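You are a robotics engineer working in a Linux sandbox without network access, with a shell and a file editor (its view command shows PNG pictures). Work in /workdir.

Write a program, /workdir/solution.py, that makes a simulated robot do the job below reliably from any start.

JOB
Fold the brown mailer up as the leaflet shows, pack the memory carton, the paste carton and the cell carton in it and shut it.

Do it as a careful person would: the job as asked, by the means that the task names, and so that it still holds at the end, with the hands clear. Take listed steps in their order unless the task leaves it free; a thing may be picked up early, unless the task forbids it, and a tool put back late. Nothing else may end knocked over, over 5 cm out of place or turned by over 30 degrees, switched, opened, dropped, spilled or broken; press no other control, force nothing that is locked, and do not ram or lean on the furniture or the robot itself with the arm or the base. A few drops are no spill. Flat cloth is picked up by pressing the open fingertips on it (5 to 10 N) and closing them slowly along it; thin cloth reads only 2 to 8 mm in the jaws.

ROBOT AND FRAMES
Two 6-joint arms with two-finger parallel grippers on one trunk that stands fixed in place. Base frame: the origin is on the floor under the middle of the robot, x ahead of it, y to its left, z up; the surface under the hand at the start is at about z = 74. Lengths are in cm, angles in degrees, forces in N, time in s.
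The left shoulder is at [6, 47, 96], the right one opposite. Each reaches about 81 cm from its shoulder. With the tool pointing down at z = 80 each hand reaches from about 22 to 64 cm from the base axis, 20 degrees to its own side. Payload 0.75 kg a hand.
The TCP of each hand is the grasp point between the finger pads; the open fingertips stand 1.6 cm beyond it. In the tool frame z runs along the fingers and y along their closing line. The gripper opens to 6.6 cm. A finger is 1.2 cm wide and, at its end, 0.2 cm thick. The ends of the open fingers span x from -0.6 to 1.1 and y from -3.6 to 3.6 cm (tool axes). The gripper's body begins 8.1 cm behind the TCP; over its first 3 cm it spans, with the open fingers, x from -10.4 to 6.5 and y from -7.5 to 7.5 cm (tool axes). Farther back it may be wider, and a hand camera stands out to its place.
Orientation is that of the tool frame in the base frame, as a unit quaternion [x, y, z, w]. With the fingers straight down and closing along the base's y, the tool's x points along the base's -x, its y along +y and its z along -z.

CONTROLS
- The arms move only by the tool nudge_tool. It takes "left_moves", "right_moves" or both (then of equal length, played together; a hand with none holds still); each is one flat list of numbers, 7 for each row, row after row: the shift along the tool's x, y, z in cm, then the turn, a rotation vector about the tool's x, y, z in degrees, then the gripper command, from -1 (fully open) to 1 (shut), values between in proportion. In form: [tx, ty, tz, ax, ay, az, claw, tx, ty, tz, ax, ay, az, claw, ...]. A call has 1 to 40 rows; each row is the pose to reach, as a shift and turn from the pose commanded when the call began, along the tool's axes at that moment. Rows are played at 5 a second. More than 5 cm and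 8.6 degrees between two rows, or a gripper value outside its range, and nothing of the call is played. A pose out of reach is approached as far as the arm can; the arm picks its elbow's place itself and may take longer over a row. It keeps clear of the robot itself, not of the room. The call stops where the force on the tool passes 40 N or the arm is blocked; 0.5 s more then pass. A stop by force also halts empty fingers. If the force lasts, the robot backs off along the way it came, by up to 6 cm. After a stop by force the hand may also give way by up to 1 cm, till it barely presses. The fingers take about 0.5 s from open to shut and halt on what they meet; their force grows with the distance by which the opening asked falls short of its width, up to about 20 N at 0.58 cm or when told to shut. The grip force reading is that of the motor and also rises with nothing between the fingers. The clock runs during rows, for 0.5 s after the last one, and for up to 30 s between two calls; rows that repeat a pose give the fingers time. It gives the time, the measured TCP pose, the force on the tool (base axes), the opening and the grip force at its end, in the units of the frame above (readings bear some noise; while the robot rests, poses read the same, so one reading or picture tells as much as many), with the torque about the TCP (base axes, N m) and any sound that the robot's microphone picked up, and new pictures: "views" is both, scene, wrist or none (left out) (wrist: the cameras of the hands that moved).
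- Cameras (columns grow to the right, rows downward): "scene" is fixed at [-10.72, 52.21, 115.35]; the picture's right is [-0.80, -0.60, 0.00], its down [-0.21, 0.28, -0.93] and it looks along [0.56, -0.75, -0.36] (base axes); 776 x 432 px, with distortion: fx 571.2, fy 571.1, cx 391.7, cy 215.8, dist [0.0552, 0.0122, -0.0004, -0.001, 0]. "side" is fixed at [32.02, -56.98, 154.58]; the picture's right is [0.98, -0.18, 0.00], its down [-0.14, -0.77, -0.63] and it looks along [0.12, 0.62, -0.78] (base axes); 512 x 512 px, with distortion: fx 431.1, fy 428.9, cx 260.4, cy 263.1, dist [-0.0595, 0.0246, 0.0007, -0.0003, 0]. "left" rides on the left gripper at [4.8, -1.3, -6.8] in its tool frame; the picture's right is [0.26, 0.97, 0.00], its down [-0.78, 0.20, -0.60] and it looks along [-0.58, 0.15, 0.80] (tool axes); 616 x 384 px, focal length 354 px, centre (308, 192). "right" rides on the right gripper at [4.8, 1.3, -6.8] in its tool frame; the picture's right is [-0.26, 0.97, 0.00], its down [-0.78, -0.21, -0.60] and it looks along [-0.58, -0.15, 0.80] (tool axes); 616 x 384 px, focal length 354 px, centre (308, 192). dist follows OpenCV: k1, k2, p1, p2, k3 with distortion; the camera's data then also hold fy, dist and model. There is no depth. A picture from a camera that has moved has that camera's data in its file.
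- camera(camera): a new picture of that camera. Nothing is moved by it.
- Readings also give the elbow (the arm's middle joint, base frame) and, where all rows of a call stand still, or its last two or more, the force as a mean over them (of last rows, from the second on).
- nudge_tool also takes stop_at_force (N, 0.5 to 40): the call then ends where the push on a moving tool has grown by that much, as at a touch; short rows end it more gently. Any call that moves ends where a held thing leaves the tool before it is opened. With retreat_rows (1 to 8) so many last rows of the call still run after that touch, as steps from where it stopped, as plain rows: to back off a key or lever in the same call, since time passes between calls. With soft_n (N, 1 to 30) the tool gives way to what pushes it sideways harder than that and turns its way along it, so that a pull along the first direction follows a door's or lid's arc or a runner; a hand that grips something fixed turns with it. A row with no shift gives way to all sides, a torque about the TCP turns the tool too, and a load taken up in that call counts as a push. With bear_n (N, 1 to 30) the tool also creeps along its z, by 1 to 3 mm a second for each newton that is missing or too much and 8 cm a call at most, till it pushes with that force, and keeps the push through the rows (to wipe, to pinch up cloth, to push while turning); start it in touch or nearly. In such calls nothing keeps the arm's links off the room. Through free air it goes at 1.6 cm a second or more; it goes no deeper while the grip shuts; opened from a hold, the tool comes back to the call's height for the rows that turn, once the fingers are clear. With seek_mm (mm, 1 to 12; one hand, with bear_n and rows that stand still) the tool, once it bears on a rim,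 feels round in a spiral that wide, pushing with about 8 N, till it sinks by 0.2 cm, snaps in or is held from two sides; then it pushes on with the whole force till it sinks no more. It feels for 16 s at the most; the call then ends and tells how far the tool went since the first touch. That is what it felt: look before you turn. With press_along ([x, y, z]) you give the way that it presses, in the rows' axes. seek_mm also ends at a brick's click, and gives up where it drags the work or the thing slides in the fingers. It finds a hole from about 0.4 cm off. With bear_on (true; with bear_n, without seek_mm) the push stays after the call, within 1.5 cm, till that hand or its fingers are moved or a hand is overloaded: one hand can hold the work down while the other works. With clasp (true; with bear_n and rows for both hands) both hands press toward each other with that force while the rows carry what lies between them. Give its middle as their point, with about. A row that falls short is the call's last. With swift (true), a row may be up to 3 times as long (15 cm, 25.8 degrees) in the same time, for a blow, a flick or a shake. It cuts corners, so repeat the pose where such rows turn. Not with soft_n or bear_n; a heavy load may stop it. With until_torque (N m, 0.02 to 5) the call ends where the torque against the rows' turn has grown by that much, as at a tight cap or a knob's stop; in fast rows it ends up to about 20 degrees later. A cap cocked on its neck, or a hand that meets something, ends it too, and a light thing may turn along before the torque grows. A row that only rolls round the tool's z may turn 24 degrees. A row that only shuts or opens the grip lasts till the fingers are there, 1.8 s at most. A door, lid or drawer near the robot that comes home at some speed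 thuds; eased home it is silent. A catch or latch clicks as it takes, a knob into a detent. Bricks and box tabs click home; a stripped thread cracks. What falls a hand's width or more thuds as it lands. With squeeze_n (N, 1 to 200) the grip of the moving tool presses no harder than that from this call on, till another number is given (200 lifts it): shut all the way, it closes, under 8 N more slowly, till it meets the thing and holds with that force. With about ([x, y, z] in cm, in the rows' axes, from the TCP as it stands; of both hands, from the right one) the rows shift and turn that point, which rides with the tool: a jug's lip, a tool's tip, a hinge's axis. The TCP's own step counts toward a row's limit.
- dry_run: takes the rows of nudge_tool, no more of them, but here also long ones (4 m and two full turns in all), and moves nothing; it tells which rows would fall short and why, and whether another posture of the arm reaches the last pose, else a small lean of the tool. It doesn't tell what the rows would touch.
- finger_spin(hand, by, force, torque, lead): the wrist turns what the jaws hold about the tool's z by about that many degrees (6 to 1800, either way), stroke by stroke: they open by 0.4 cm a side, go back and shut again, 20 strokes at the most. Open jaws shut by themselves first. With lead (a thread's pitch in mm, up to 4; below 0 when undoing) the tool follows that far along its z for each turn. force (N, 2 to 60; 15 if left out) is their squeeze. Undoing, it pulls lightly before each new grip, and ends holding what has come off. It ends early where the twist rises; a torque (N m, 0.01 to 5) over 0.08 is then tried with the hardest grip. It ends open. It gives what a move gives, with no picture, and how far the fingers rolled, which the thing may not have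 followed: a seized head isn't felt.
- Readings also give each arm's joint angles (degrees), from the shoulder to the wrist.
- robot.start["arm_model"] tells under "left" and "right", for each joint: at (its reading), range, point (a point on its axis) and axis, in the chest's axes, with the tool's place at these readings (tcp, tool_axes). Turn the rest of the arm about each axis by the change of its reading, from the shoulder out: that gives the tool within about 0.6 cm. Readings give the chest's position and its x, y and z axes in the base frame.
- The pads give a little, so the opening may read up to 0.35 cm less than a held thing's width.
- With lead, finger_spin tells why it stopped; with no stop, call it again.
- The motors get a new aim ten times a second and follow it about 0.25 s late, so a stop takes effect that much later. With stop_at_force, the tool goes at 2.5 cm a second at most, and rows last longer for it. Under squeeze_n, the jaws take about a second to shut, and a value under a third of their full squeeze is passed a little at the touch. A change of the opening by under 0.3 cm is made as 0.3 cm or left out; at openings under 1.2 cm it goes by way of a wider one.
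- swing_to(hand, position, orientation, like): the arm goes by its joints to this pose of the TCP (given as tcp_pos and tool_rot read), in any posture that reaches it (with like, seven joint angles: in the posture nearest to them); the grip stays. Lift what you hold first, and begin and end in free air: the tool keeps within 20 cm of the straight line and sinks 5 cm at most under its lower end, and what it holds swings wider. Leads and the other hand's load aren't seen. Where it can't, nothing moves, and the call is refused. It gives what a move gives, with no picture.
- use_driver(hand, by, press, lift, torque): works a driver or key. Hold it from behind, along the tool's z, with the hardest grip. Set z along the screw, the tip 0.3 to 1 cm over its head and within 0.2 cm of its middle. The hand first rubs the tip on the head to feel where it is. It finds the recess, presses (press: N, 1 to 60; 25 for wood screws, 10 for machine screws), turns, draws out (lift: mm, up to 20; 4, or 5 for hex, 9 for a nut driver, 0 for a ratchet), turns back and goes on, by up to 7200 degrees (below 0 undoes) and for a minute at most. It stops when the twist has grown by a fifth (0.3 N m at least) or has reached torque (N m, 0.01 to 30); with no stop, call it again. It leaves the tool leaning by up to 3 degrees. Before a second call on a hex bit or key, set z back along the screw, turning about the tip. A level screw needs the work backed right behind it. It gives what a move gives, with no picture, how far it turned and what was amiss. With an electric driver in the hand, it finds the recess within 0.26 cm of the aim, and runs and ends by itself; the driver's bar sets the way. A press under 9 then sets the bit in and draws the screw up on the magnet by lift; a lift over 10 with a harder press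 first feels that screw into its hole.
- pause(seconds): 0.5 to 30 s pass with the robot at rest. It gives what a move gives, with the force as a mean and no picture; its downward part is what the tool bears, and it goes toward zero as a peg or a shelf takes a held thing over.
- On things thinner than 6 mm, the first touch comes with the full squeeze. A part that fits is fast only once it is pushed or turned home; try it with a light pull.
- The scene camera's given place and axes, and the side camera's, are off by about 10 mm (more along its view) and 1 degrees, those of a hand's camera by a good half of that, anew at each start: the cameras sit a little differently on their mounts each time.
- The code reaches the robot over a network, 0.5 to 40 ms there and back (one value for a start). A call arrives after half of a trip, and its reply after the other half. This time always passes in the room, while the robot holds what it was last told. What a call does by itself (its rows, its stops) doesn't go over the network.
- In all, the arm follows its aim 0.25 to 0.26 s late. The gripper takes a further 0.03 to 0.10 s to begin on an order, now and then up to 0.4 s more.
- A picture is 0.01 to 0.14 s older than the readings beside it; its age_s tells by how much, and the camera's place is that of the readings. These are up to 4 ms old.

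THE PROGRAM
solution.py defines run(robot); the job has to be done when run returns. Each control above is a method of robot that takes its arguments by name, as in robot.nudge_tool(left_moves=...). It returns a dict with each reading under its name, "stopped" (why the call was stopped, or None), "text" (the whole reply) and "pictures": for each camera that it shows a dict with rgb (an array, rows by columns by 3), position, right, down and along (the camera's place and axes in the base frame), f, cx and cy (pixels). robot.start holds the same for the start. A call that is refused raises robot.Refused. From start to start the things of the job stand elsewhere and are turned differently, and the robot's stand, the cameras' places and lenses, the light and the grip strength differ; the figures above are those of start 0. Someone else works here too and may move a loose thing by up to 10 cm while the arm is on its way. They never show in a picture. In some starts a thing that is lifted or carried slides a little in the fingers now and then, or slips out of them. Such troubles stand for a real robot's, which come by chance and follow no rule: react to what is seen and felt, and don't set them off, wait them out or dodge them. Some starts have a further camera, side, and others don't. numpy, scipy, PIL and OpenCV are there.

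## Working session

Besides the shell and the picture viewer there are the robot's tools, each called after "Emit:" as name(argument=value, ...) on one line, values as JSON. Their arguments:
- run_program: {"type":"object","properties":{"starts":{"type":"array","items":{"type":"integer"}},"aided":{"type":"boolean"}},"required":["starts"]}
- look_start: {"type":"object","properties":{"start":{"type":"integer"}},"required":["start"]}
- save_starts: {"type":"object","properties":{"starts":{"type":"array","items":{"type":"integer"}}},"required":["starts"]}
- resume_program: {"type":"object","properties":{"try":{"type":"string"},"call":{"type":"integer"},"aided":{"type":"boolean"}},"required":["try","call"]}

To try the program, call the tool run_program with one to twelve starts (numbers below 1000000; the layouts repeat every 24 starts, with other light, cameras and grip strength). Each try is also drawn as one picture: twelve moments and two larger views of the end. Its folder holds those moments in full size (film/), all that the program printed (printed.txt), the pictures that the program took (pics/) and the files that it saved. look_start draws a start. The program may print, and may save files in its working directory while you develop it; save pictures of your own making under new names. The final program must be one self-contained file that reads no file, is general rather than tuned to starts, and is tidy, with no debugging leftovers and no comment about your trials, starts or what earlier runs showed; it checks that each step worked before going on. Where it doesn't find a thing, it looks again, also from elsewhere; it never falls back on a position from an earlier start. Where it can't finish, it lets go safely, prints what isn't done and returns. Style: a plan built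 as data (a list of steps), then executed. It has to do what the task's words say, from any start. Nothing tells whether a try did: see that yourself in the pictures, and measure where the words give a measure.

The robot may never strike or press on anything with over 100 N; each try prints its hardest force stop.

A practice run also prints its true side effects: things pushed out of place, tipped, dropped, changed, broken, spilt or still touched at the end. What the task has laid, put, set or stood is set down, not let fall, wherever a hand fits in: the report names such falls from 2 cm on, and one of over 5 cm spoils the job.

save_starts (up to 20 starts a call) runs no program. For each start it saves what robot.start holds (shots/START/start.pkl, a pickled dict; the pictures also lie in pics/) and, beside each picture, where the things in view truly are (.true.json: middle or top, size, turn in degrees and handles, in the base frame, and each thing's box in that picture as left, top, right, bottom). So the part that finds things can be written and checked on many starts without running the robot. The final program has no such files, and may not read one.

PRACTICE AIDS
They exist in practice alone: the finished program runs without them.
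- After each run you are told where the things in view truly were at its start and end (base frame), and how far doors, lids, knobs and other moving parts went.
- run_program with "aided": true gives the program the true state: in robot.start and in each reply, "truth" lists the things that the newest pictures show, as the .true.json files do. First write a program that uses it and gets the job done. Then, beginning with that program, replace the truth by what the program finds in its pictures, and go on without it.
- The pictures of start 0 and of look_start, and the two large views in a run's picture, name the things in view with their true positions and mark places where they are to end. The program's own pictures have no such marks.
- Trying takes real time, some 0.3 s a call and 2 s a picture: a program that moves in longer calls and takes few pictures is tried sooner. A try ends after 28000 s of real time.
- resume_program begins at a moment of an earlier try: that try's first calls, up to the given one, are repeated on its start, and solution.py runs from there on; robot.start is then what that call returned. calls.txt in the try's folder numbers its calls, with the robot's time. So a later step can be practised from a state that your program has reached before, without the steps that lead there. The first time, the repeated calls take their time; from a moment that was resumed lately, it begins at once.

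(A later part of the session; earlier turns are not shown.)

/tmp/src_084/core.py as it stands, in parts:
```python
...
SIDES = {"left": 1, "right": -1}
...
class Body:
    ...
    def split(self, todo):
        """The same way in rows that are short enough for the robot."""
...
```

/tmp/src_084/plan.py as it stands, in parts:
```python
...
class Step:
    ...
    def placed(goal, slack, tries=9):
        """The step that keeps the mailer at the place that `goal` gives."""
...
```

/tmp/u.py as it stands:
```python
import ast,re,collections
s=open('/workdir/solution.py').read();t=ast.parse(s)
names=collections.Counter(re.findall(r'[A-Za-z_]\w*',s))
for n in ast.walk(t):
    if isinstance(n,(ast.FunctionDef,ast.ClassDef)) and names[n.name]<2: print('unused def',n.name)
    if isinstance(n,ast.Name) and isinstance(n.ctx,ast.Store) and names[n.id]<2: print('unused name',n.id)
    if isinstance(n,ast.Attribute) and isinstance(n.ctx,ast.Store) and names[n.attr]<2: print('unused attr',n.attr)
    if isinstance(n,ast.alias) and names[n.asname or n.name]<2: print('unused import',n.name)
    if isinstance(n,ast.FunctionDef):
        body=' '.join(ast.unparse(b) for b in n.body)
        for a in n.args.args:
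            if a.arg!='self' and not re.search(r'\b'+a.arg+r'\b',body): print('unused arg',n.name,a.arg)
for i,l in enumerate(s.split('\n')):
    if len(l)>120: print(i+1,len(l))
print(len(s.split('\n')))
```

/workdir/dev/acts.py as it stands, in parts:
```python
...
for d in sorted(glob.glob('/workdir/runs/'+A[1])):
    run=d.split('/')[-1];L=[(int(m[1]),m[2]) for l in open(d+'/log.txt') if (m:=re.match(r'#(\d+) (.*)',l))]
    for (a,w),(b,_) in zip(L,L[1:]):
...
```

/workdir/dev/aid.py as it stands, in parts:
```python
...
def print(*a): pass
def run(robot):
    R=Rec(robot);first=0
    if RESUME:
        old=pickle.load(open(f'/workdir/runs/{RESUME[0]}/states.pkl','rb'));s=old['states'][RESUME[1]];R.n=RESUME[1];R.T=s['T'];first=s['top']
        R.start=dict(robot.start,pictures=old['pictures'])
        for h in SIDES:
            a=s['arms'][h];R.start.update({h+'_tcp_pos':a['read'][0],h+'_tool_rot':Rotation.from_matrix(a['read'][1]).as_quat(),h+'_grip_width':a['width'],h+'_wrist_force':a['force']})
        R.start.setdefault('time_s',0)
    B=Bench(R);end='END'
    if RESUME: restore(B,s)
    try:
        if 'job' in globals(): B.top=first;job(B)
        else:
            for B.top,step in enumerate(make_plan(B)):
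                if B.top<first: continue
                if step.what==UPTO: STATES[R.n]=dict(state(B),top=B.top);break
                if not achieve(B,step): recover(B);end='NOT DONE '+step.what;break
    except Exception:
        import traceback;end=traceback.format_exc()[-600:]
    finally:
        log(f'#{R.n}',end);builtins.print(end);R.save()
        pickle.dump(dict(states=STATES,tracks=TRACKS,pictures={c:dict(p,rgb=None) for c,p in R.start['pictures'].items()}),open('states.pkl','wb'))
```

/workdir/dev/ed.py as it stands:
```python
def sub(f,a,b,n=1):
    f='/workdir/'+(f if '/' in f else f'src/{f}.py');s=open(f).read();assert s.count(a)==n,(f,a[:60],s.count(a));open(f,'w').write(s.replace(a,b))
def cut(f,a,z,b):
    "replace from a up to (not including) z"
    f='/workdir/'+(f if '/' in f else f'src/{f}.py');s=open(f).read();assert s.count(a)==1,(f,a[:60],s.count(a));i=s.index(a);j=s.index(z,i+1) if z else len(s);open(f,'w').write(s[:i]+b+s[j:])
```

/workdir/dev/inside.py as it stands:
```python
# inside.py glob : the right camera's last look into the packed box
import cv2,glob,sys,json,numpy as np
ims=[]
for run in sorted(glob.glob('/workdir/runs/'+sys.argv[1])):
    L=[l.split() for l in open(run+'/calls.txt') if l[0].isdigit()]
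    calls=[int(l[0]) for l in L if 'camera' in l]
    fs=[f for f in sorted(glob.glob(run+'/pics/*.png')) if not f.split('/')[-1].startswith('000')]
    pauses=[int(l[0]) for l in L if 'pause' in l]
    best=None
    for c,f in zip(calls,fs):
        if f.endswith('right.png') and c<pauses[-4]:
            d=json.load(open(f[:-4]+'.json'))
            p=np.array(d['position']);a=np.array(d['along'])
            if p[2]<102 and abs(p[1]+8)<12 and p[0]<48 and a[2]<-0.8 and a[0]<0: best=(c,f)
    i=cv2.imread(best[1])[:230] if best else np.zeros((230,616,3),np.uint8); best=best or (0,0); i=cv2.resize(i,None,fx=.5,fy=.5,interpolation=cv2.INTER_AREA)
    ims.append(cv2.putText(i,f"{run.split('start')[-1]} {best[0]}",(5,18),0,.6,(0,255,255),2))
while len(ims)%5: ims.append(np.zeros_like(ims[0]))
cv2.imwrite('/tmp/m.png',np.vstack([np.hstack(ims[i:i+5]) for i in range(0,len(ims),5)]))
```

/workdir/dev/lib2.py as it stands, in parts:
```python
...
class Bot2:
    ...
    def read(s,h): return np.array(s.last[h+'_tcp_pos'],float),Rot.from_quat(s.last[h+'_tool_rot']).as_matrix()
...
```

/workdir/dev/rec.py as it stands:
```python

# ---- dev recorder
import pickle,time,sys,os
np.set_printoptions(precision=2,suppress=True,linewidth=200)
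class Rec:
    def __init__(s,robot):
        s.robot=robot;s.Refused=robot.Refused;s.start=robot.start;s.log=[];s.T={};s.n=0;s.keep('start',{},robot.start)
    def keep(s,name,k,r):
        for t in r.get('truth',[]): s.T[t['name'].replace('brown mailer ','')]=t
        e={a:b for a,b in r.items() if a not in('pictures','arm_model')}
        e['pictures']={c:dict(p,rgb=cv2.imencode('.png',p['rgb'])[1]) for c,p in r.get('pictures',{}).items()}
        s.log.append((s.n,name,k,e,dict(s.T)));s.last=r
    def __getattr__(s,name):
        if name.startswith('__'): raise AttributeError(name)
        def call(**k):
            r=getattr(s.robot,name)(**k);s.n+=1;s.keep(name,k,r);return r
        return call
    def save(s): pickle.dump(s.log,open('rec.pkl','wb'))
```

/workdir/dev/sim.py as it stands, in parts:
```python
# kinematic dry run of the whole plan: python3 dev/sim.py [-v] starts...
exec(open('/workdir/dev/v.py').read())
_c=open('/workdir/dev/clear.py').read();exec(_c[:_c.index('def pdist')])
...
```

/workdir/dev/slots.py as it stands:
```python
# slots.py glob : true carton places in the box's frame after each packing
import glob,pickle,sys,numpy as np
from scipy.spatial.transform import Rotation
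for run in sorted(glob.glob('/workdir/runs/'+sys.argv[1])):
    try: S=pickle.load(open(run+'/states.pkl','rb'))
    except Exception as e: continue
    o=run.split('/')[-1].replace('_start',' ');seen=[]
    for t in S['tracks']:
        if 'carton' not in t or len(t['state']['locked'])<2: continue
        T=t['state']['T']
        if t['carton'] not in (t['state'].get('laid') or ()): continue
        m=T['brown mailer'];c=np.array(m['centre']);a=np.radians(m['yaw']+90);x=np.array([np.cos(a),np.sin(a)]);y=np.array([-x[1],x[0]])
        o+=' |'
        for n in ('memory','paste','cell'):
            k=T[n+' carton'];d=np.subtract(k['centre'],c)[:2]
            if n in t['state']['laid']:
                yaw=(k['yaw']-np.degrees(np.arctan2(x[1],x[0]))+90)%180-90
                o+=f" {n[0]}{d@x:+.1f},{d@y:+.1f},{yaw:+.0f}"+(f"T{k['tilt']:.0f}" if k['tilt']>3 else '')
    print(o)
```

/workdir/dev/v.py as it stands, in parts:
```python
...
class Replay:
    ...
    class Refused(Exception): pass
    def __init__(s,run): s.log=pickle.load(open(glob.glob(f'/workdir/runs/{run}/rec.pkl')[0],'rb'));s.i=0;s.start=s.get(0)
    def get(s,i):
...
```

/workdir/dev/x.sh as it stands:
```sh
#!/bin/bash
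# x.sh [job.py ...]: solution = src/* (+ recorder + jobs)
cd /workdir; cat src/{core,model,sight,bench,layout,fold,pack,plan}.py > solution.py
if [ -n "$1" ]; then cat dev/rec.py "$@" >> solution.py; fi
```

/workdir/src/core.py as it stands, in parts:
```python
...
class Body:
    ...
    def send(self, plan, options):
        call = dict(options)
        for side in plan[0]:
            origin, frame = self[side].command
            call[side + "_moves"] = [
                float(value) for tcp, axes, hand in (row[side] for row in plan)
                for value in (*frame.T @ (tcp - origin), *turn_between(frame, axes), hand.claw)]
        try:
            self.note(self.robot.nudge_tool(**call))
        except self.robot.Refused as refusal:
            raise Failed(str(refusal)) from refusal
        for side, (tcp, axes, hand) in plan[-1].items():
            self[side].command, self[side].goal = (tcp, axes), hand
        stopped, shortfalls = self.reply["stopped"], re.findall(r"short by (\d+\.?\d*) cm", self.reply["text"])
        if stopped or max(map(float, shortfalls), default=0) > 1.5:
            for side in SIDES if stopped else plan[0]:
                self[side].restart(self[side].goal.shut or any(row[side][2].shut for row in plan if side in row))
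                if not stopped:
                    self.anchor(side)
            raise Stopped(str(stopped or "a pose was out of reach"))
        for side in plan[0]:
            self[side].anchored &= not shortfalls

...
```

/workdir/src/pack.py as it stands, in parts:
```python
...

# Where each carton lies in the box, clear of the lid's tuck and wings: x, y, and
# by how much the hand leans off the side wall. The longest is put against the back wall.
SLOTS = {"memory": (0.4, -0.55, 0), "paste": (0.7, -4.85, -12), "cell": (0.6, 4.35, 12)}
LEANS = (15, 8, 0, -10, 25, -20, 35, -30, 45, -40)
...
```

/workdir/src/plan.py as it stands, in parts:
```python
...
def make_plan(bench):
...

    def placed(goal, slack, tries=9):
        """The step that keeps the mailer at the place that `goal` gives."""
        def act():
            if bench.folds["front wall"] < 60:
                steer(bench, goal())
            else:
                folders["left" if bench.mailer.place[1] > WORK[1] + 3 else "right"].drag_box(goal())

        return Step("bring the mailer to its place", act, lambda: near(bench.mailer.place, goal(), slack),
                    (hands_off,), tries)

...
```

```bash
cd /workdir && for f in $(grep -l "passed its limit" runs/07[2-8]*/log.txt); do echo $f; awk '/^#/{s=$0} /passed its limit/&&!/FAILED/{print "   ",s,"|",substr($0,1,50)}' $f; done
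cat > dev/steerf.py <<'E'
# steerf.py glob : forces at the end of the steering calls
exec(open('/workdir/dev/v.py').read())
import glob
for run in sorted(glob.glob('/workdir/runs/'+sys.argv[1])):
    name=run.split('/')[-1]
    try: R=Replay(name)
    except Exception: continue
    marks=[(int(l.split()[0][1:]),l) for l in open(run+'/log.txt') if l[0]=='#']
    for (a,l),(b,_) in zip(marks,marks[1:]):
        if 'bring the mailer' not in l: continue
        calls=[(n,k,e,T) for n,nm,k,e,T in R.log if a<n<=b and nm=='nudge_tool']
        low=[(n,k,e,T) for n,k,e,T in calls if min(e['left_tcp_pos'][2],e['right_tcp_pos'][2])<77]
        if len(low)<2 or low[0][2]['time_s']>600: continue
        o=name.replace('_start',' ')
        for h in SIDES:
            if h+'_moves' in low[-1][1]:
                e0,e1=low[-2][2],low[-1][2]
                o+=f" |{h[0]} {np.round(e0[h+'_tcp_pos'][:2]).astype(int).tolist()}>{np.round(e1[h+'_tcp_pos'][:2]).astype(int).tolist()} F{np.round(e0[h+'_wrist_force']).astype(int).tolist()}>{np.round(e1[h+'_wrist_force']).astype(int).tolist()}".replace(', ',',')
        m=max(np.linalg.norm(low[-1][2][h+'_wrist_force']) for h in SIDES)
        print(f'{m:3.0f}',o,'#%d'%low[-1][0],'STOP' if any(e['stopped'] for _,_,e,_ in calls) else '')
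E
OMP_NUM_THREADS=1 python3 dev/steerf.py '07[45678]*' > /tmp/st.txt; wc -l /tmp/st.txt; sort -rn /tmp/st.txt | head -24; cut -c1-3 /tmp/st.txt | sort -n | awk '{a[NR]=$1} END{print a[int(NR*.1)],a[int(NR/2)],a[int(NR*.9)]}'; grep STOP /tmp/st.txt
```

```text
runs/072_start144/log.txt
    #166 bend up the front ear |   #174 stopped in row 2 (right hand): the force on
runs/074_start171/log.txt
    #178 bring the mailer to its place |   #185 stopped in row 8 (right hand): the force on
runs/074_start172/log.txt
    #172 lift the front wall |   #175 stopped in row 8 (right hand): the force on
runs/075_start193/log.txt
    #203 bend up the front ear |   #211 stopped in row 1 (right hand): the force on
runs/075_start195/log.txt
    #158 bring the mailer to its place |   #165 stopped in row 4 (right hand): the force on
runs/075_start209/log.txt
    #365 pack the cartons |   #377 stopped in row 2 (left hand): the force on 
runs/076_start210/log.txt
    #84 bring the mailer to its place |   #90 stopped in row 5 (right hand): the force on 
    #99 bring the mailer to its place |   #105 stopped in row 4 (right hand): the force on
    #114 bring the mailer to its place |   #120 stopped in row 5 (right hand): the force on
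    #129 bring the mailer to its place |   #135 stopped in row 6 (right hand): the force on
runs/078_start245/log.txt
    #89 move the cartons out of the way |   #95 stopped in row 1 (right hand): the force on 
    #120 bring the mailer to its place |   #127 stopped in row 3 (right hand): the force on
111 /tmp/st.txt
 24 075 193 |l [43,2]>[40,1] F[4,-5,14]>[12,-5,5] |r [42,-22]>[43,-22] F[-4,-2,16]>[-15,-2,19] #148 
 23 074 171 |l [45,0]>[34,-1] F[7,-6,12]>[10,-4,4] |r [36,-21]>[43,-21] F[0,-1,16]>[-14,-6,17] #202 
 23 074 171 |l [40,2]>[38,1] F[-2,2,15]>[10,-5,5] |r [38,-22]>[41,-23] F[-1,-3,19]>[-14,-3,18] #228 
 22 078 240 |l [41,3]>[43,3] F[-5,4,16]>[-11,6,15] |r [40,-22]>[44,-22] F[-1,0,14]>[-14,-2,17] #225 
 22 076 207 |l [37,-10]>[47,1] F[1,-4,11]>[-12,5,17] |r [47,-30]>[38,-20] F[0,1,16]>[8,-1,4] #106 
 22 075 198 |l [38,2]>[43,2] F[1,-2,12]>[-13,7,16] |r [39,-23]>[43,-23] F[1,-1,13]>[-11,-2,13] #209 
 22 075 195 |l [41,3]>[44,3] F[0,-2,13]>[-11,7,13] |r [40,-21]>[43,-22] F[1,0,16]>[-14,-1,16] #314 
 22 074 186 |l [41,4]>[43,3] F[-2,2,17]>[-11,9,14] |r [39,-20]>[42,-22] F[2,1,16]>[-12,2,18] #237 
 22 074 174 |l [40,4]>[42,2] F[-1,1,16]>[-10,11,16] |r [39,-20]>[44,-23] F[2,1,12]>[-11,0,14] #183 
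 21 078 255 |l [40,1]>[46,1] F[1,0,17]>[-13,10,14] |r [47,-21]>[40,-22] F[-1,0,14]>[10,-1,6] #119 
 21 076 210 |l [41,4]>[44,3] F[4,-4,14]>[-11,11,14] |r [38,-20]>[43,-22] F[-6,-3,19]>[-12,0,17] #296 
 21 076 210 |l [38,-16]>[40,0] F[-3,3,14]>[4,-8,6] |r [34,-38]>[40,-24] F[-8,1,24]>[-6,-11,16] #151 
 21 076 207 |l [39,0]>[46,0] F[-2,2,14]>[-12,8,15] |r [47,-21]>[40,-22] F[0,1,15]>[9,1,6] #119 
 21 075 195 |l [44,0]>[34,-1] F[4,-5,13]>[10,-5,4] |r [34,-22]>[43,-22] F[-3,-4,19]>[-13,-4,16] #152 
 21 075 195 |l [41,2]>[38,1] F[2,-3,13]>[11,-4,4] |r [38,-22]>[41,-23] F[-3,-1,17]>[-12,-2,16] #195 
 21 074 186 |l [43,-8]>[36,1] F[1,-2,15]>[9,-6,6] |r [33,-28]>[43,-19] F[0,0,18]>[-10,-8,16] #105 
 21 074 171 |l [41,3]>[44,3] F[2,-3,11]>[-12,5,14] |r [40,-22]>[42,-22] F[-1,-2,17]>[-12,-2,16] #347 
 20 078 245 |l [45,0]>[36,-1] F[-1,1,13]>[9,-3,2] |r [36,-20]>[46,-20] F[0,0,10]>[-13,-4,15] #144 
 20 076 210 |l [42,2]>[38,2] F[1,0,12]>[11,-3,6] |r [37,-22]>[40,-21] F[-1,0,20]>[-11,-4,16] #177 
 20 075 206 |l [43,2]>[41,2] F[-1,-1,13]>[11,-5,5] |r [42,-22]>[43,-21] F[0,1,14]>[-9,-5,17] #107 
 20 075 200 |l [41,4]>[43,3] F[2,-1,15]>[-10,9,14] |r [41,-21]>[44,-23] F[1,1,15]>[-13,1,16] #183 
 20 075 192 |l [39,1]>[43,3] F[-2,2,14]>[-12,4,15] |r [39,-24]>[43,-23] F[-1,-1,17]>[-11,-3,12] #269 
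 20 075 192 |l [37,-3]>[39,2] F[0,1,15]>[4,-9,5] |r [34,-27]>[41,-23] F[-1,-1,14]>[-10,-6,16] #111 
 20 074 189 |l [38,0]>[43,2] F[0,-1,16]>[-12,3,16] |r [37,-25]>[42,-23] F[-3,0,14]>[-10,-7,12] #236 
11 18 21
 11 074 171 |l [39,4]>[37,12] F[8,-9,-4]>[8,-8,-3] #188 STOP
  6 075 195 |l [43,6]>[37,12] F[6,-6,-6]>[1,-2,-6] #168 STOP
 12 076 210 |l [38,12]>[37,12] F[-2,1,-1]>[-10,7,-1] #92 STOP
  6 076 210 |l [38,12]>[38,12] F[-3,1,-1]>[5,-3,0] #107 STOP
  4 076 210 |l [38,12]>[38,12] F[2,-1,2]>[4,-3,0] #122 STOP
  2 076 210 |l [38,12]>[38,12] F[2,-2,2]>[-1,1,2] #137 STOP
  8 078 245 |r [36,-23]>[38,-32] F[7,4,-4]>[1,1,-7] #130 STOP
```

```bash
cd /workdir && export OMP_NUM_THREADS=1; python3 dev/d.py 074_start171 182 186; python3 dev/d.py 075_start195 162 166;python3 dev/d.py 078_start245 124 128; python3 dev/d.py 076_start210 88 91; python3 dev/d.py 078_start245 93 96; grep -n "def lag" -A32 src/core.py
```

```text
#183 M39.6,-10.3,-108 |l2 w0.0 [-9.3,1.1,1.7] F[-5,-10,5] |r2 w0.0 [12.0,-1.3,1.6] F[5,-3,4] 
#184 M39.6,-10.3,-108 |l6 w0.0 [-9.5,1.0,0.3] F[3,5,12] |r6 w0.0 [12.1,-1.4,0.3] F[4,-2,20] 
#185 M40.2,-10.4,-90 |l12 w0.0 [-9.4,-1.8,0.8] F[-7,-7,4] |r12 w0.0 [12.1,-1.1,0.5] F[-2,4,-1] stopped in row 8 (right hand): the force on the tool passed 
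#186 M40.2,-10.4,-90 |l8 w0.0 [-12.8,-2.1,12.4] F[9,8,-4] 
#163 M39.8,-9.9,-70 |l2 w0.0 [-6.5,7.8,1.7] F[-8,-4,6] |r2 w0.0 [7.3,-6.1,1.8] F[1,-5,4] 
#164 M39.8,-9.9,-70 |l6 w0.0 [-6.5,7.7,0.3] F[-1,0,18] |r6 w0.0 [7.5,-6.2,0.3] F[-2,1,12] 
#165 M39.5,-10.2,-60 |l15 w0.0 [-6.2,7.9,0.7] F[-8,-3,5] |r15 w0.0 [7.4,-6.1,0.5] F[0,0,0] stopped in row 4 (right hand): the force on the tool passed 
#166 M39.5,-10.2,-60 |l8 w0.0 [-10.9,9.5,10.4] F[9,2,-6] 
#125 M40.8,-9.3,-83 |l2 w0.0 [-7.9,5.7,1.7] F[-8,-5,4] |r2 w0.0 [9.1,-4.8,1.8] F[3,-4,4] 
#126 M40.8,-9.3,-83 |l6 w0.0 [-8.0,5.7,0.3] F[2,1,12] |r6 w0.0 [9.1,-4.8,0.3] F[1,0,15] 
#127 M40.7,-9.3,-79 |l12 w0.0 [-7.8,5.9,0.6] F[-11,-7,4] |r12 w0.0 [8.8,-4.7,0.5] F[-1,2,0] stopped in row 3 (right hand): the force on the tool passed 
#128 M40.7,-9.3,-79 |r8 w0.0 [12.2,-6.6,11.1] F[-3,8,-4] 
#88 M34.1,-35.2,-70 |r2 w0.0 [4.0,-0.0,2.0] F[0,1,5] 
#89 M34.1,-35.2,-70 |r6 w0.0 [4.1,-0.3,0.4] F[-1,0,21] 
#90 M34.6,-33.2,-71 |r17 w0.0 [4.2,-0.2,0.6] F[-1,-1,4] stopped in row 5 (right hand): the force on the tool passed 
#91 M34.6,-33.2,-71 
#93 M40.8,-9.3,-83 |r3 w5.8 [-18.7,10.4,2.6] [-19.9,4.7,2.7] F[11,-12,5] 
#94 M40.8,-9.3,-83 |r5 w5.8 [-18.6,10.4,0.4] [-19.8,4.7,0.4] F[10,-11,9] 
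#95 M40.8,-9.3,-83 |r5 w3.5 [-19.1,9.2,0.4] [-19.8,5.8,0.4] F[2,0,1] stopped in row 1 (right hand): the force on the tool passed 
#96 M40.8,-9.3,-83 |r8 w6.5 [-13.8,9.8,10.7] [-15.1,3.4,10.7] F[-10,12,-6] 
305:    def lag(self, q, hand):
306-        """How far the joints stay behind their aim: they sag, and they rub
307-        against their drift, the shoulder by its load."""
308-        sag = self.sag(q, hand)
309-        return self.drift * (JOINT_DRAG + sag * (0, 0.71, 0, 0, 0, 0)) - sag
310-
311-    def commands(self, hands):
312-        """Poses to ask for so that the arm truly passes through these."""
313-        last = inverse(self.side, self.goal.tcp - self.shift, self.goal.axes)
314-        last = last + self.give(last, self.goal)
315-        poses = []
316-        for hand in hands:
317-            q = self.joints(hand)
318-            if q is None:
319-                raise Failed(f"the {self.side} arm can't reach {hand.tip.round(1)}")
320-            q = q + self.give(q, hand)
321-            self.drift = np.clip(self.drift + wrap(q - last) / 0.1, -1, 1)
322-            poses.append(forward(self.side, q - self.offset + self.lag(q, hand)))
323-            last = q
324-        return poses
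325-
326-
327-class Body:
328-    """Both arms, moved by true fingertip poses in the base frame."""
329-
330-    def __init__(self, robot):
331-        self.robot = robot
332-        self.reply = robot.start
333-        self.arms = {side: Arm(side, robot.start) for side in SIDES}
334-        self.clicked = self.carrying = False
335-
336-    def __getitem__(self, side):
337-        return self.arms[side]
```

```bash
cd /workdir && python3 - <<'E'
exec(open('dev/ed.py').read())
sub('pack','''# Where each carton lies in the box, clear of the lid's tuck and wings: x, y, and
# by how much the hand leans off the side wall. The longest is put against the back wall.
SLOTS = {"memory": (0.4, -0.55, 0), "paste": (0.7, -4.85, -12), "cell": (0.6, 4.35, 12)}''',
'''# Where each carton lies in the box, clear of the lid's tuck and wings: x, y, and by how much the hand
# leans off what is beside it. The box is filled from right to left; the longest is put against the back wall.
SLOTS = {"memory": (0.4, -4.05, -12), "paste": (0.7, 0.3, -12), "cell": (0.6, 4.35, 12)}''')
sub('plan','def placed(goal, slack, tries=9):','def placed(goal, slack, tries=12):')
E
dev/x.sh; head -c 1500 dev/sim.py; nproc; (for g in "0 1 2 3 4 5" "6 7 8 9 10 11" "12 13 14 15 16 17" "18 19 20 21 22 23"; do OMP_NUM_THREADS=1 timeout 560 python3 dev/sim.py $g > "/tmp/sim_${g%% *}.txt" 2>&1 & done; wait); cat /tmp/sim_0.txt /tmp/sim_6.txt /tmp/sim_12.txt /tmp/sim_18.txt | cut -c1-220
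```

```text
# kinematic dry run of the whole plan: python3 dev/sim.py [-v] starts...
exec(open('/workdir/dev/v.py').read())
_c=open('/workdir/dev/clear.py').read();exec(_c[:_c.index('def pdist')])
from scipy.spatial import cKDTree
import inspect as _i,io,contextlib
D=pickle.load(open('/tmp/D.pkl','rb'));VERB='-v' in sys.argv;D.update({f'r{k}':(*v,0) for k,v in pickle.load(open('/tmp/SV.pkl','rb')).items()})
def where(): return '/'.join(f.function for f in _i.stack(0)[::-1] if f.filename in('fold','pack','plan') and f.function not in('achieve','move','<lambda>','act','hold','swing','press'))
def one(s):
    B,V,T=D[s];B.lost=set();B.viewpoints=list(VIEWPOINTS);Body.anchor=lambda b,h:0
    for a in B.body.arms.values(): a.anchored=True
    for v in V:
        if not hasattr(v,'cover'): v.cover=np.where(v.masked,0,np.inf)
    B.packing_place,B.spare_places=WORK,list(SPARE_PLACES);B.holder=None;B.body.carrying=B.body.clicked=False;B.locked=set();B.seated=set();B.barred=set();B.laid=set();B.outcomes=[{}];B.table,B.tables=bare_tables(V,B.mailer,B.cartons.values());B.flat_place=flat_place(B)
    B.blanks=B.blanks[:1] or [B.mailer.at(*B.mailer.place[:3])];B.clutter=hindrance(B)>0;out=[];st=dict(rows=0,calls=0,looks=0);seen=set()
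    def warn(*a):
        k=(where(),a[0],a[1] if isinstance(a[1],str) else 0)
        if k not in seen: seen.add(k);out.append(f'[{k[0]} '+' '.join(map(str,a))+']')
    def send(b,plan,opt):
        st['rows']+=len(plan)+2.5;st['calls']+=1;free=any(f.function=='swing' f2
0 [ 37.5 -10. ] 907s 357c 213p cpu238 lslide:c30>[48,3,180] lcarry:m(15,0)>[56,12,0] lcarry:p(15,0)>[30,10,89] rcarry:p(15,0)>[64,-27,69] rcarry:c(45,180)>[54,-34,180] [lift_wall carton right 0.3] [fold_ear carton left 0
1 [ 41. -10.] 883s 341c 200p cpu228 rslide:m30>[35,9,108] lslide:c30>[58,15,95] rcarry:m(25,0)>[54,-38,88] lcarry:p(15,0)>[38,8,37] rcarry:p(15,0)>[40,-40,-3] [lift_wall carton right 0.6] [fold_ear carton right 0.2] [<ge
2 [ 41. -10.] 878s 338c 198p cpu252 lcarry:m(15,0)>[56,15,0] rcarry:p(15,0)>[66,-30,44] lcarry:c(35,180)>[66,15,165] [fold_ear carton left 0.3] lcarry:m(15,0)>[38,8,80] rpack:m(15,0) rpack:p(15,0) lcarry:c(35,180)>[38,8,
3 [ 38. -10.] 950s 384c 229p cpu283 lslide:p30>[53,14,49] lcarry:m(15,180)>[62,20,129] lcarry:p(15,180)>[54,15,89] lcarry:c(15,0)>[46,21,1] lcarry:m(15,180)>[38,8,209] rpack:m(15,180) lcarry:p(15,180)>[36,8,89] rpack:p(1
6 [ 37.5 -10. ] 894s 358c 213p cpu220 lcarry:m(15,0)>[40,22,157] lcarry:c(15,180)>[54,16,95] lcarry:m(15,0)>[32,10,97] rpack:m(15,0) lslide:p30>[41,9,21] lcarry:p(15,0)>[38,8,21] rpack:p(15,0) lcarry:c(15,180)>[40,8,215]
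7 [ 35.5 -14. ] 855s 321c 213p cpu209 rcarry:m(15,0)>[53,-50,178] rcarry:p(15,0)>[66,-39,52] rcarry:c(15,0)>[66,-48,35] rpack:m(15,0) rpack:p(15,0) rpack:c(15,0) 
8 [ 39. -10.] 892s 345c 211p cpu260 lcarry:m(15,0)>[38,22,6] lcarry:p(15,180)>[54,16,103] lcarry:m(15,0)>[32,10,46] rpack:m(15,0) lcarry:p(15,180)>[38,8,43] rpack:p(15,0) lcarry:c(25,0)>[38,8,-103] rpack:c(15,180) 
9 [ 41. -10.] 862s 327c 202p cpu248 rcarry:m(8,180)>[30,-42,129] rcarry:p(35,0)>[54,-46,19] lcarry:c(15,180)>[54,10,88] [fold_ear carton right 0.7] rpack:m(15,0) rpack:p(15,0) lcarry:c(15,180)>[38,8,208] rpack:c(15,180) 
12 [ 41. -10.] 887s 350c 200p cpu230 lcarry:m(15,0)>[38,8,93] rcarry:m(15,0)>[56,-40,153] lcarry:p(35,180)>[58,8,172] lcarry:c(15,180)>[54,15,76] [fold_ear carton right 0.2] rpack:m(15,0) lcarry:p(-30,0)>[38,8,212] rpack
13 [ 41. -10.] 864s 326c 202p cpu239 rcarry:m(15,180)>[68,-38,171] rcarry:p(35,0)>[71,-27,29] rcarry:c(15,0)>[64,-45,70] rpack:m(15,180) rcarry:p(35,0)>[66,-28,49] rpack:p(15,0) rpack:c(15,0) 
14 [ 41. -10.] 915s 350c 200p cpu272 lslide:m30>[53,10,24] lcarry:m(15,0)>[56,10,4] rcarry:p(25,0)>[68,-28,52] rcarry:c(45,0)>[56,-40,24] lcarry:m(15,0)>[38,8,24] rpack:m(15,0) rcarry:p(25,0)>[66,-30,52] rpack:p(15,0) rp
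18 [ 38.5 -11. ] 918s 344c 229p cpu302 rslide:c30>[52,-9,105] rcarry:m(15,0)>[65,-32,65] rcarry:p(25,0)>[59,-44,70] rcarry:c(15,0)>[68,-42,25] rpack:m(15,0) rpack:p(15,0) rpack:c(15,0) 
19 [ 37. -12.] 933s 365c 231p cpu265 lcarry:m(15,180)>[56,9,116] lcarry:p(15,0)>[59,18,3] rcarry:c(15,0)>[59,-42,48] lcarry:m(15,180)>[38,8,76] rpack:m(15,0) lcarry:p(15,0)>[38,8,23] rpack:p(15,0) rpack:c(15,0) 
20 [ 41. -10.] 867s 335c 198p cpu226 lcarry:m(15,0)>[42,22,9] lcarry:c(15,180)>[54,9,107] lcarry:m(15,0)>[35,9,29] rpack:m(15,0) lcarry:p(45,180)>[38,6,190] rpack:p(15,180) lcarry:c(15,180)>[38,8,207] rpack:c(15,180) 
```

```bash
cd /workdir && cat /tmp/sim_0.txt /tmp/sim_6.txt /tmp/sim_12.txt /tmp/sim_18.txt | grep -o "\[[a-z<][^]]*\]" | grep -v "fold_ear\|lift_wall" | sort | uniq -c; grep -ci "not done\|trouble\|fail" /tmp/sim_*.txt; nproc; uptime
```

```text
      1 [<genexpr>/<genexpr>/sweep_back carton right 0.6]
/tmp/sim_0.txt:0
/tmp/sim_12.txt:0
/tmp/sim_18.txt:0
/tmp/sim_6.txt:0
/tmp/sim_new.txt:0
2
 18:28:40 up 18:33,  0 users,  load average: 7.32, 6.90, 4.43
```

```bash
cd /workdir && dev/x.sh && python3 /tmp/u.py && cp solution.py /tmp/solution_085.py && rm -rf /tmp/src_085 && cp -r src /tmp/src_085; diff /tmp/solution_084.py solution.py
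```

```text
unused def __getitem__
unused def __call__
2279
1787,1789c1787,1789
< # Where each carton lies in the box, clear of the lid's tuck and wings: x, y, and
< # by how much the hand leans off the side wall. The longest is put against the back wall.
< SLOTS = {"memory": (0.4, -0.55, 0), "paste": (0.7, -4.85, -12), "cell": (0.6, 4.35, 12)}
---
> # Where each carton lies in the box, clear of the lid's tuck and wings: x, y, and by how much the hand
> # leans off what is beside it. The box is filled from right to left; the longest is put against the back wall.
> SLOTS = {"memory": (0.4, -4.05, -12), "paste": (0.7, 0.3, -12), "cell": (0.6, 4.35, 12)}
2147c2147
<     def placed(goal, slack, tries=9):
---
>     def placed(goal, slack, tries=12):
```

Emit:
run_program(starts=[289,290,292,294,296,298,300,302,304,307])

```text
start 289: the program ran to its end; ended at 1167 s after 622 calls; force stops 0; side effects: none; picture: runs/085_start289/film.png
truly, at the start (base frame, cm): brown mailer middle [43.4, -10.5, 74.1], turned -129.0 degrees; memory carton middle [35.7, 13.8, 74.8], turned 108.0 degrees; brown mailer inside top [43.7, -10.8, 74.3], turned -129.0 degrees; paste carton middle [42.3, 14.2, 74.9], turned -86.0 degrees; cell carton middle [62.2, 12.4, 74.8], turned -88.0 degrees; brown mailer left front ear middle [43.9, 3.0, 74.1], turned to -0.0 degrees (shut 90.0, open 0.0); brown mailer right outer wall middle [35.8, -19.8, 74.1], turned to -0.0 degrees (shut 90.0, open 0.0); brown mailer right wall top middle [33.5, -22.5, 74.1], turned to -0.0 degrees (shut 90.0, open 0.0); brown mailer right back ear middle [42.9, -24.0, 74.1], turned to 0.0 degrees (shut 90.0, open 0.0); brown mailer right inner wall middle [31.4, -25.1, 74.1],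 turned to -0.0 degrees (shut 90.0, open 0.0); brown mailer right front ear middle [30.2, -13.7, 74.1], turned to -0.0 degrees (shut 90.0, open 0.0); brown mailer left wall top middle [53.2, 1.5, 74.1], turned to -0.0 degrees (shut 90.0, open 0.0); brown mailer left inner wall middle [55.3, 4.1, 74.1], turned to -0.0 degrees (shut 90.0, open 0.0); brown mailer front wall middle [37.0, -5.3, 74.1], turned to 0.0 degrees (shut 90.0, open 0.0); brown mailer left outer wall middle [51.0, -1.2, 74.1], turned to -0.0 degrees (shut 90.0, open 0.0); brown mailer back wall middle [49.8, -15.8, 74.1], turned to -0.0 degrees (shut 90.0, open 0.0)
truly, at the end (base frame, cm): brown mailer right wall top middle [40.5, -18.5, 80.4], turned to 92.4 degrees (shut 90.0, open 0.0); brown mailer left wall top middle [40.4, -1.5, 80.4], turned to 92.7 degrees (shut 90.0, open 0.0); brown mailer right outer wall middle [40.5, -18.8, 77.3], turned to 89.6 degrees (shut 90.0, open 0.0); brown mailer right lid wing middle [40.6, -17.5, 77.9], turned to 93.3 degrees (shut 90.0, open 0.0); brown mailer right inner wall middle [40.5, -18.1, 77.4], turned to 87.0 degrees (shut 90.0, open 0.0); brown mailer left outer wall middle [40.4, -1.1, 77.3], turned to 89.6 degrees (shut 90.0, open 0.0); brown mailer left inner wall middle [40.4, -1.8, 77.4], turned to 86.7 degrees (shut 90.0, open 0.0); brown mailer left lid wing middle [40.6, -2.5, 77.9], turned to 94.6 degrees (shut 90.0, open 0.0); brown mailer lid middle [40.5, -10.0, 80.2], turned to 91.5 degrees (shut 90.0, open 0.0); brown mailer front wall middle [35.3, -10.0, 77.3], turned to 89.3 degrees (shut 90.0, open 0.0); brown mailer tuck flap middle [35.6, -10.0, 77.2], turned to 88.1 degrees (shut 90.0, open 0.0); brown mailer back wall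 middle [45.6, -10.0, 77.3], turned to 91.2 degrees (shut 90.0, open 0.0); washing basket middle [45.0, -64.0, 75.7], turned -90.0 degrees; screen cloth middle [49.0, -66.5, 76.4], its own corners [[42.0, -57.5, 74.5], [40.1, -64.0, 74.5], [56.7, -70.8, 77.8], [55.3, -61.3, 76.7]], 29% lying open
truly, parts that move: brown mailer left front ear turns from 90 (shut) to 0 (open) degrees: -0 at the start, -13.8 to 166.2 on the way, 90 at the end; brown mailer right outer wall turns from 90 (shut) to 0 (open) degrees: -0 at the start, -0 to 90.4 on the way, 89.6 at the end; brown mailer right wall top turns from 90 (shut) to 0 (open) degrees: -0 at the start, -0 to 98 on the way, 92.4 at the end; brown mailer right back ear turns from 90 (shut) to 0 (open) degrees: 0 at the start, -24.9 to 149.4 on the way, 89.4 at the end; brown mailer right inner wall turns from 90 (shut) to 0 (open) degrees: -0 at the start, -0 to 116 on the way, 87 at the end; brown mailer right front ear turns from 90 (shut) to 0 (open) degrees: -0 at the start, -16 to 154.4 on the way, 89.4 at the end; brown mailer left wall top turns from 90 (shut) to 0 (open) degrees: -0 at the start, -0 to 98.2 on the way, 92.7 at the end; brown mailer left inner wall turns from 90 (shut) to 0 (open) degrees: -0 at the start, -0.1 to 116.9 on the way, 86.7 at the end
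Trouble with 'move the cartons out of the way': the right arm can't reach [35.   9.8 74.4].
The mailer is folded, packed and shut.

start 290: the program ran to its end; ended at 1124 s after 594 calls; force stops 0; side effects: none; picture: runs/085_start290/film.png
truly, at the start (base frame, cm): brown mailer middle [34.8, -22.5, 74.1], turned -91.0 degrees; memory carton middle [36.5, 15.2, 74.8], turned 180.0 degrees; brown mailer inside top [35.2, -22.6, 74.3], turned -91.0 degrees; paste carton middle [40.3, 4.2, 74.9], turned 103.0 degrees; cell carton middle [53.6, 3.8, 74.8], turned -54.0 degrees; brown mailer left inner wall middle [35.2, -3.7, 74.1], turned to -0.0 degrees (shut 90.0, open 0.0); brown mailer left wall top middle [35.1, -7.1, 74.1], turned to -0.0 degrees (shut 90.0, open 0.0); brown mailer right back ear middle [42.8, -33.5, 74.1], turned to 0.0 degrees (shut 90.0, open 0.0); brown mailer back wall middle [43.1, -22.7, 74.1], turned to -0.0 degrees (shut 90.0, open 0.0); brown mailer right outer wall middle [34.6, -34.5, 74.1], turned to -0.0 degrees (shut 90.0, open 0.0); brown mailer right lid wing middle [51.1, -32.9, 74.1], turned to 0.0 degrees (shut 90.0, open 0.0); brown mailer left outer wall middle [35.1, -10.6, 74.1], turned to -0.0 degrees (shut 90.0, open 0.0); brown mailer lid middle [51.3, -22.9, 74.1], turned to -0.0 degrees (shut 90.0, open 0.0); brown mailer right wall top middle [34.5, -38.0, 74.1], turned to -0.0 degrees (shut 90.0, open 0.0); brown mailer right inner wall middle [34.4, -41.4, 74.1], turned to 0.0 degrees (shut 90.0, open 0.0); brown mailer left front ear middle [26.9, -11.6, 74.1], turned to -0.0 degrees (shut 90.0, open 0.0)
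truly, at the end (base frame, cm): brown mailer right wall top middle [41.1, -18.6, 80.4], turned to 92.9 degrees (shut 90.0, open 0.0); brown mailer left wall top middle [40.3, -1.5, 80.4], turned to 92.6 degrees (shut 90.0, open 0.0); brown mailer right outer wall middle [41.1, -18.9, 77.3], turned to 89.6 degrees (shut 90.0, open 0.0); brown mailer left outer wall middle [40.3, -1.2, 77.3], turned to 89.6 degrees (shut 90.0, open 0.0); brown mailer right lid wing middle [41.2, -17.6, 77.9], turned to 93.8 degrees (shut 90.0, open 0.0); brown mailer right inner wall middle [41.1, -18.2, 77.4], turned to 86.4 degrees (shut 90.0, open 0.0); brown mailer left inner wall middle [40.3, -1.9, 77.4], turned to 86.7 degrees (shut 90.0, open 0.0); brown mailer left lid wing middle [40.5, -2.6, 77.9], turned to 95.8 degrees (shut 90.0, open 0.0); brown mailer lid middle [40.7, -10.0, 80.2], turned to 91.5 degrees (shut 90.0, open 0.0); brown mailer front wall middle [35.5, -10.3, 77.3], turned to 89.2 degrees (shut 90.0, open 0.0); brown mailer tuck flap middle [35.8, -10.3, 77.2], turned to 88.1 degrees (shut 90.0, open 0.0); brown mailer back wall middle [45.8, -9.8, 77.3], turned to 91.1 degrees (shut 90.0, open 0.0); washing basket middle [40.0, -64.0, 75.7], turned -90.0 degrees; screen cloth middle [44.0, -66.5, 76.4], its own corners [[36.9, -57.5, 74.5], [35.0, -64.0, 74.5], [51.7, -70.8, 77.8], [50.2, -61.3, 76.7]], 29% lying open
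truly, parts that move: brown mailer left inner wall turns from 90 (shut) to 0 (open) degrees: -0 at the start, -0.1 to 114.4 on the way, 86.7 at the end; brown mailer left wall top turns from 90 (shut) to 0 (open) degrees: -0 at the start, -0 to 98.3 on the way, 92.6 at the end; brown mailer right back ear turns from 90 (shut) to 0 (open) degrees: 0 at the start, -21.7 to 151.3 on the way, 89.4 at the end; brown mailer back wall turns from 90 (shut) to 0 (open) degrees: -0 at the start, -0 to 92.7 on the way, 91.1 at the end; brown mailer right outer wall turns from 90 (shut) to 0 (open) degrees: -0 at the start, -0 to 90.4 on the way, 89.6 at the end; brown mailer right lid wing turns from 90 (shut) to 0 (open) degrees: 0 at the start, 0 to 158.4 on the way, 93.8 at the end; brown mailer left outer wall turns from 90 (shut) to 0 (open) degrees: -0 at the start, -0.1 to 90.4 on the way, 89.6 at the end; brown mailer lid turns from 90 (shut) to 0 (open) degrees: -0 at the start, -5.5 to 91.5 on the way, 91.5 at the end
The mailer is folded, packed and shut.

start 292: the program ran to its end; ended at 1165 s after 611 calls; force stops 0; side effects: none; picture: runs/085_start292/film.png
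truly, at the start (base frame, cm): brown mailer middle [40.5, -23.2, 74.1], turned -99.0 degrees; memory carton middle [37.0, 11.1, 74.8], turned -165.0 degrees; brown mailer inside top [40.9, -23.2, 74.3], turned -99.0 degrees; paste carton middle [47.3, 9.4, 74.9], turned -87.0 degrees; cell carton middle [57.4, 3.4, 74.8], turned -112.0 degrees; brown mailer right back ear middle [46.8, -35.1, 74.1], turned to 0.0 degrees (shut 90.0, open 0.0); brown mailer right outer wall middle [38.6, -35.0, 74.1], turned to -0.0 degrees (shut 90.0, open 0.0); brown mailer right wall top middle [38.0, -38.5, 74.1], turned to -0.0 degrees (shut 90.0, open 0.0); brown mailer back wall middle [48.7, -24.5, 74.1], turned to -0.0 degrees (shut 90.0, open 0.0); brown mailer left inner wall middle [43.5, -4.5, 74.1], turned to -0.0 degrees (shut 90.0, open 0.0); brown mailer right inner wall middle [37.5, -41.8, 74.1], turned to -0.0 degrees (shut 90.0, open 0.0); brown mailer right lid wing middle [55.1, -35.7, 74.1], turned to 0.0 degrees (shut 90.0, open 0.0); brown mailer left wall top middle [43.0, -7.9, 74.1], turned to -0.0 degrees (shut 90.0, open 0.0); brown mailer right front ear middle [30.7, -32.5, 74.1], turned to -0.0 degrees (shut 90.0, open 0.0); brown mailer left front ear middle [34.2, -11.2, 74.1], turned to -0.0 degrees (shut 90.0, open 0.0); brown mailer lid middle [56.7, -25.8, 74.1], turned to -0.0 degrees (shut 90.0, open 0.0)
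truly, at the end (base frame, cm): brown mailer right wall top middle [38.9, -18.7, 80.4], turned to 92.7 degrees (shut 90.0, open 0.0); brown mailer left wall top middle [39.6, -1.7, 80.4], turned to 93.3 degrees (shut 90.0, open 0.0); brown mailer right outer wall middle [38.9, -19.0, 77.3], turned to 89.6 degrees (shut 90.0, open 0.0); brown mailer right lid wing middle [39.1, -17.8, 77.9], turned to 92.5 degrees (shut 90.0, open 0.0); brown mailer right inner wall middle [38.9, -18.3, 77.4], turned to 86.7 degrees (shut 90.0, open 0.0); brown mailer left outer wall middle [39.6, -1.4, 77.3], turned to 89.6 degrees (shut 90.0, open 0.0); brown mailer left inner wall middle [39.6, -2.1, 77.3], turned to 86.0 degrees (shut 90.0, open 0.0); brown mailer left lid wing middle [39.7, -2.7, 77.9], turned to 94.7 degrees (shut 90.0, open 0.0); brown mailer lid middle [39.3, -10.2, 80.2], turned to 91.5 degrees (shut 90.0, open 0.0); brown mailer front wall middle [34.1, -10.0, 77.3], turned to 89.3 degrees (shut 90.0, open 0.0); brown mailer tuck flap middle [34.4, -10.0, 77.2], turned to 88.1 degrees (shut 90.0, open 0.0); brown mailer back wall middle [44.3, -10.4, 77.3], turned to 91.2 degrees (shut 90.0, open 0.0); washing basket middle [40.0, -64.0, 75.7], turned -90.0 degrees; screen cloth middle [44.0, -66.5, 76.4], its own corners [[36.9, -57.5, 74.5], [35.0, -64.0, 74.5], [51.7, -70.8, 77.8], [50.2, -61.3, 76.7]], 29% lying open
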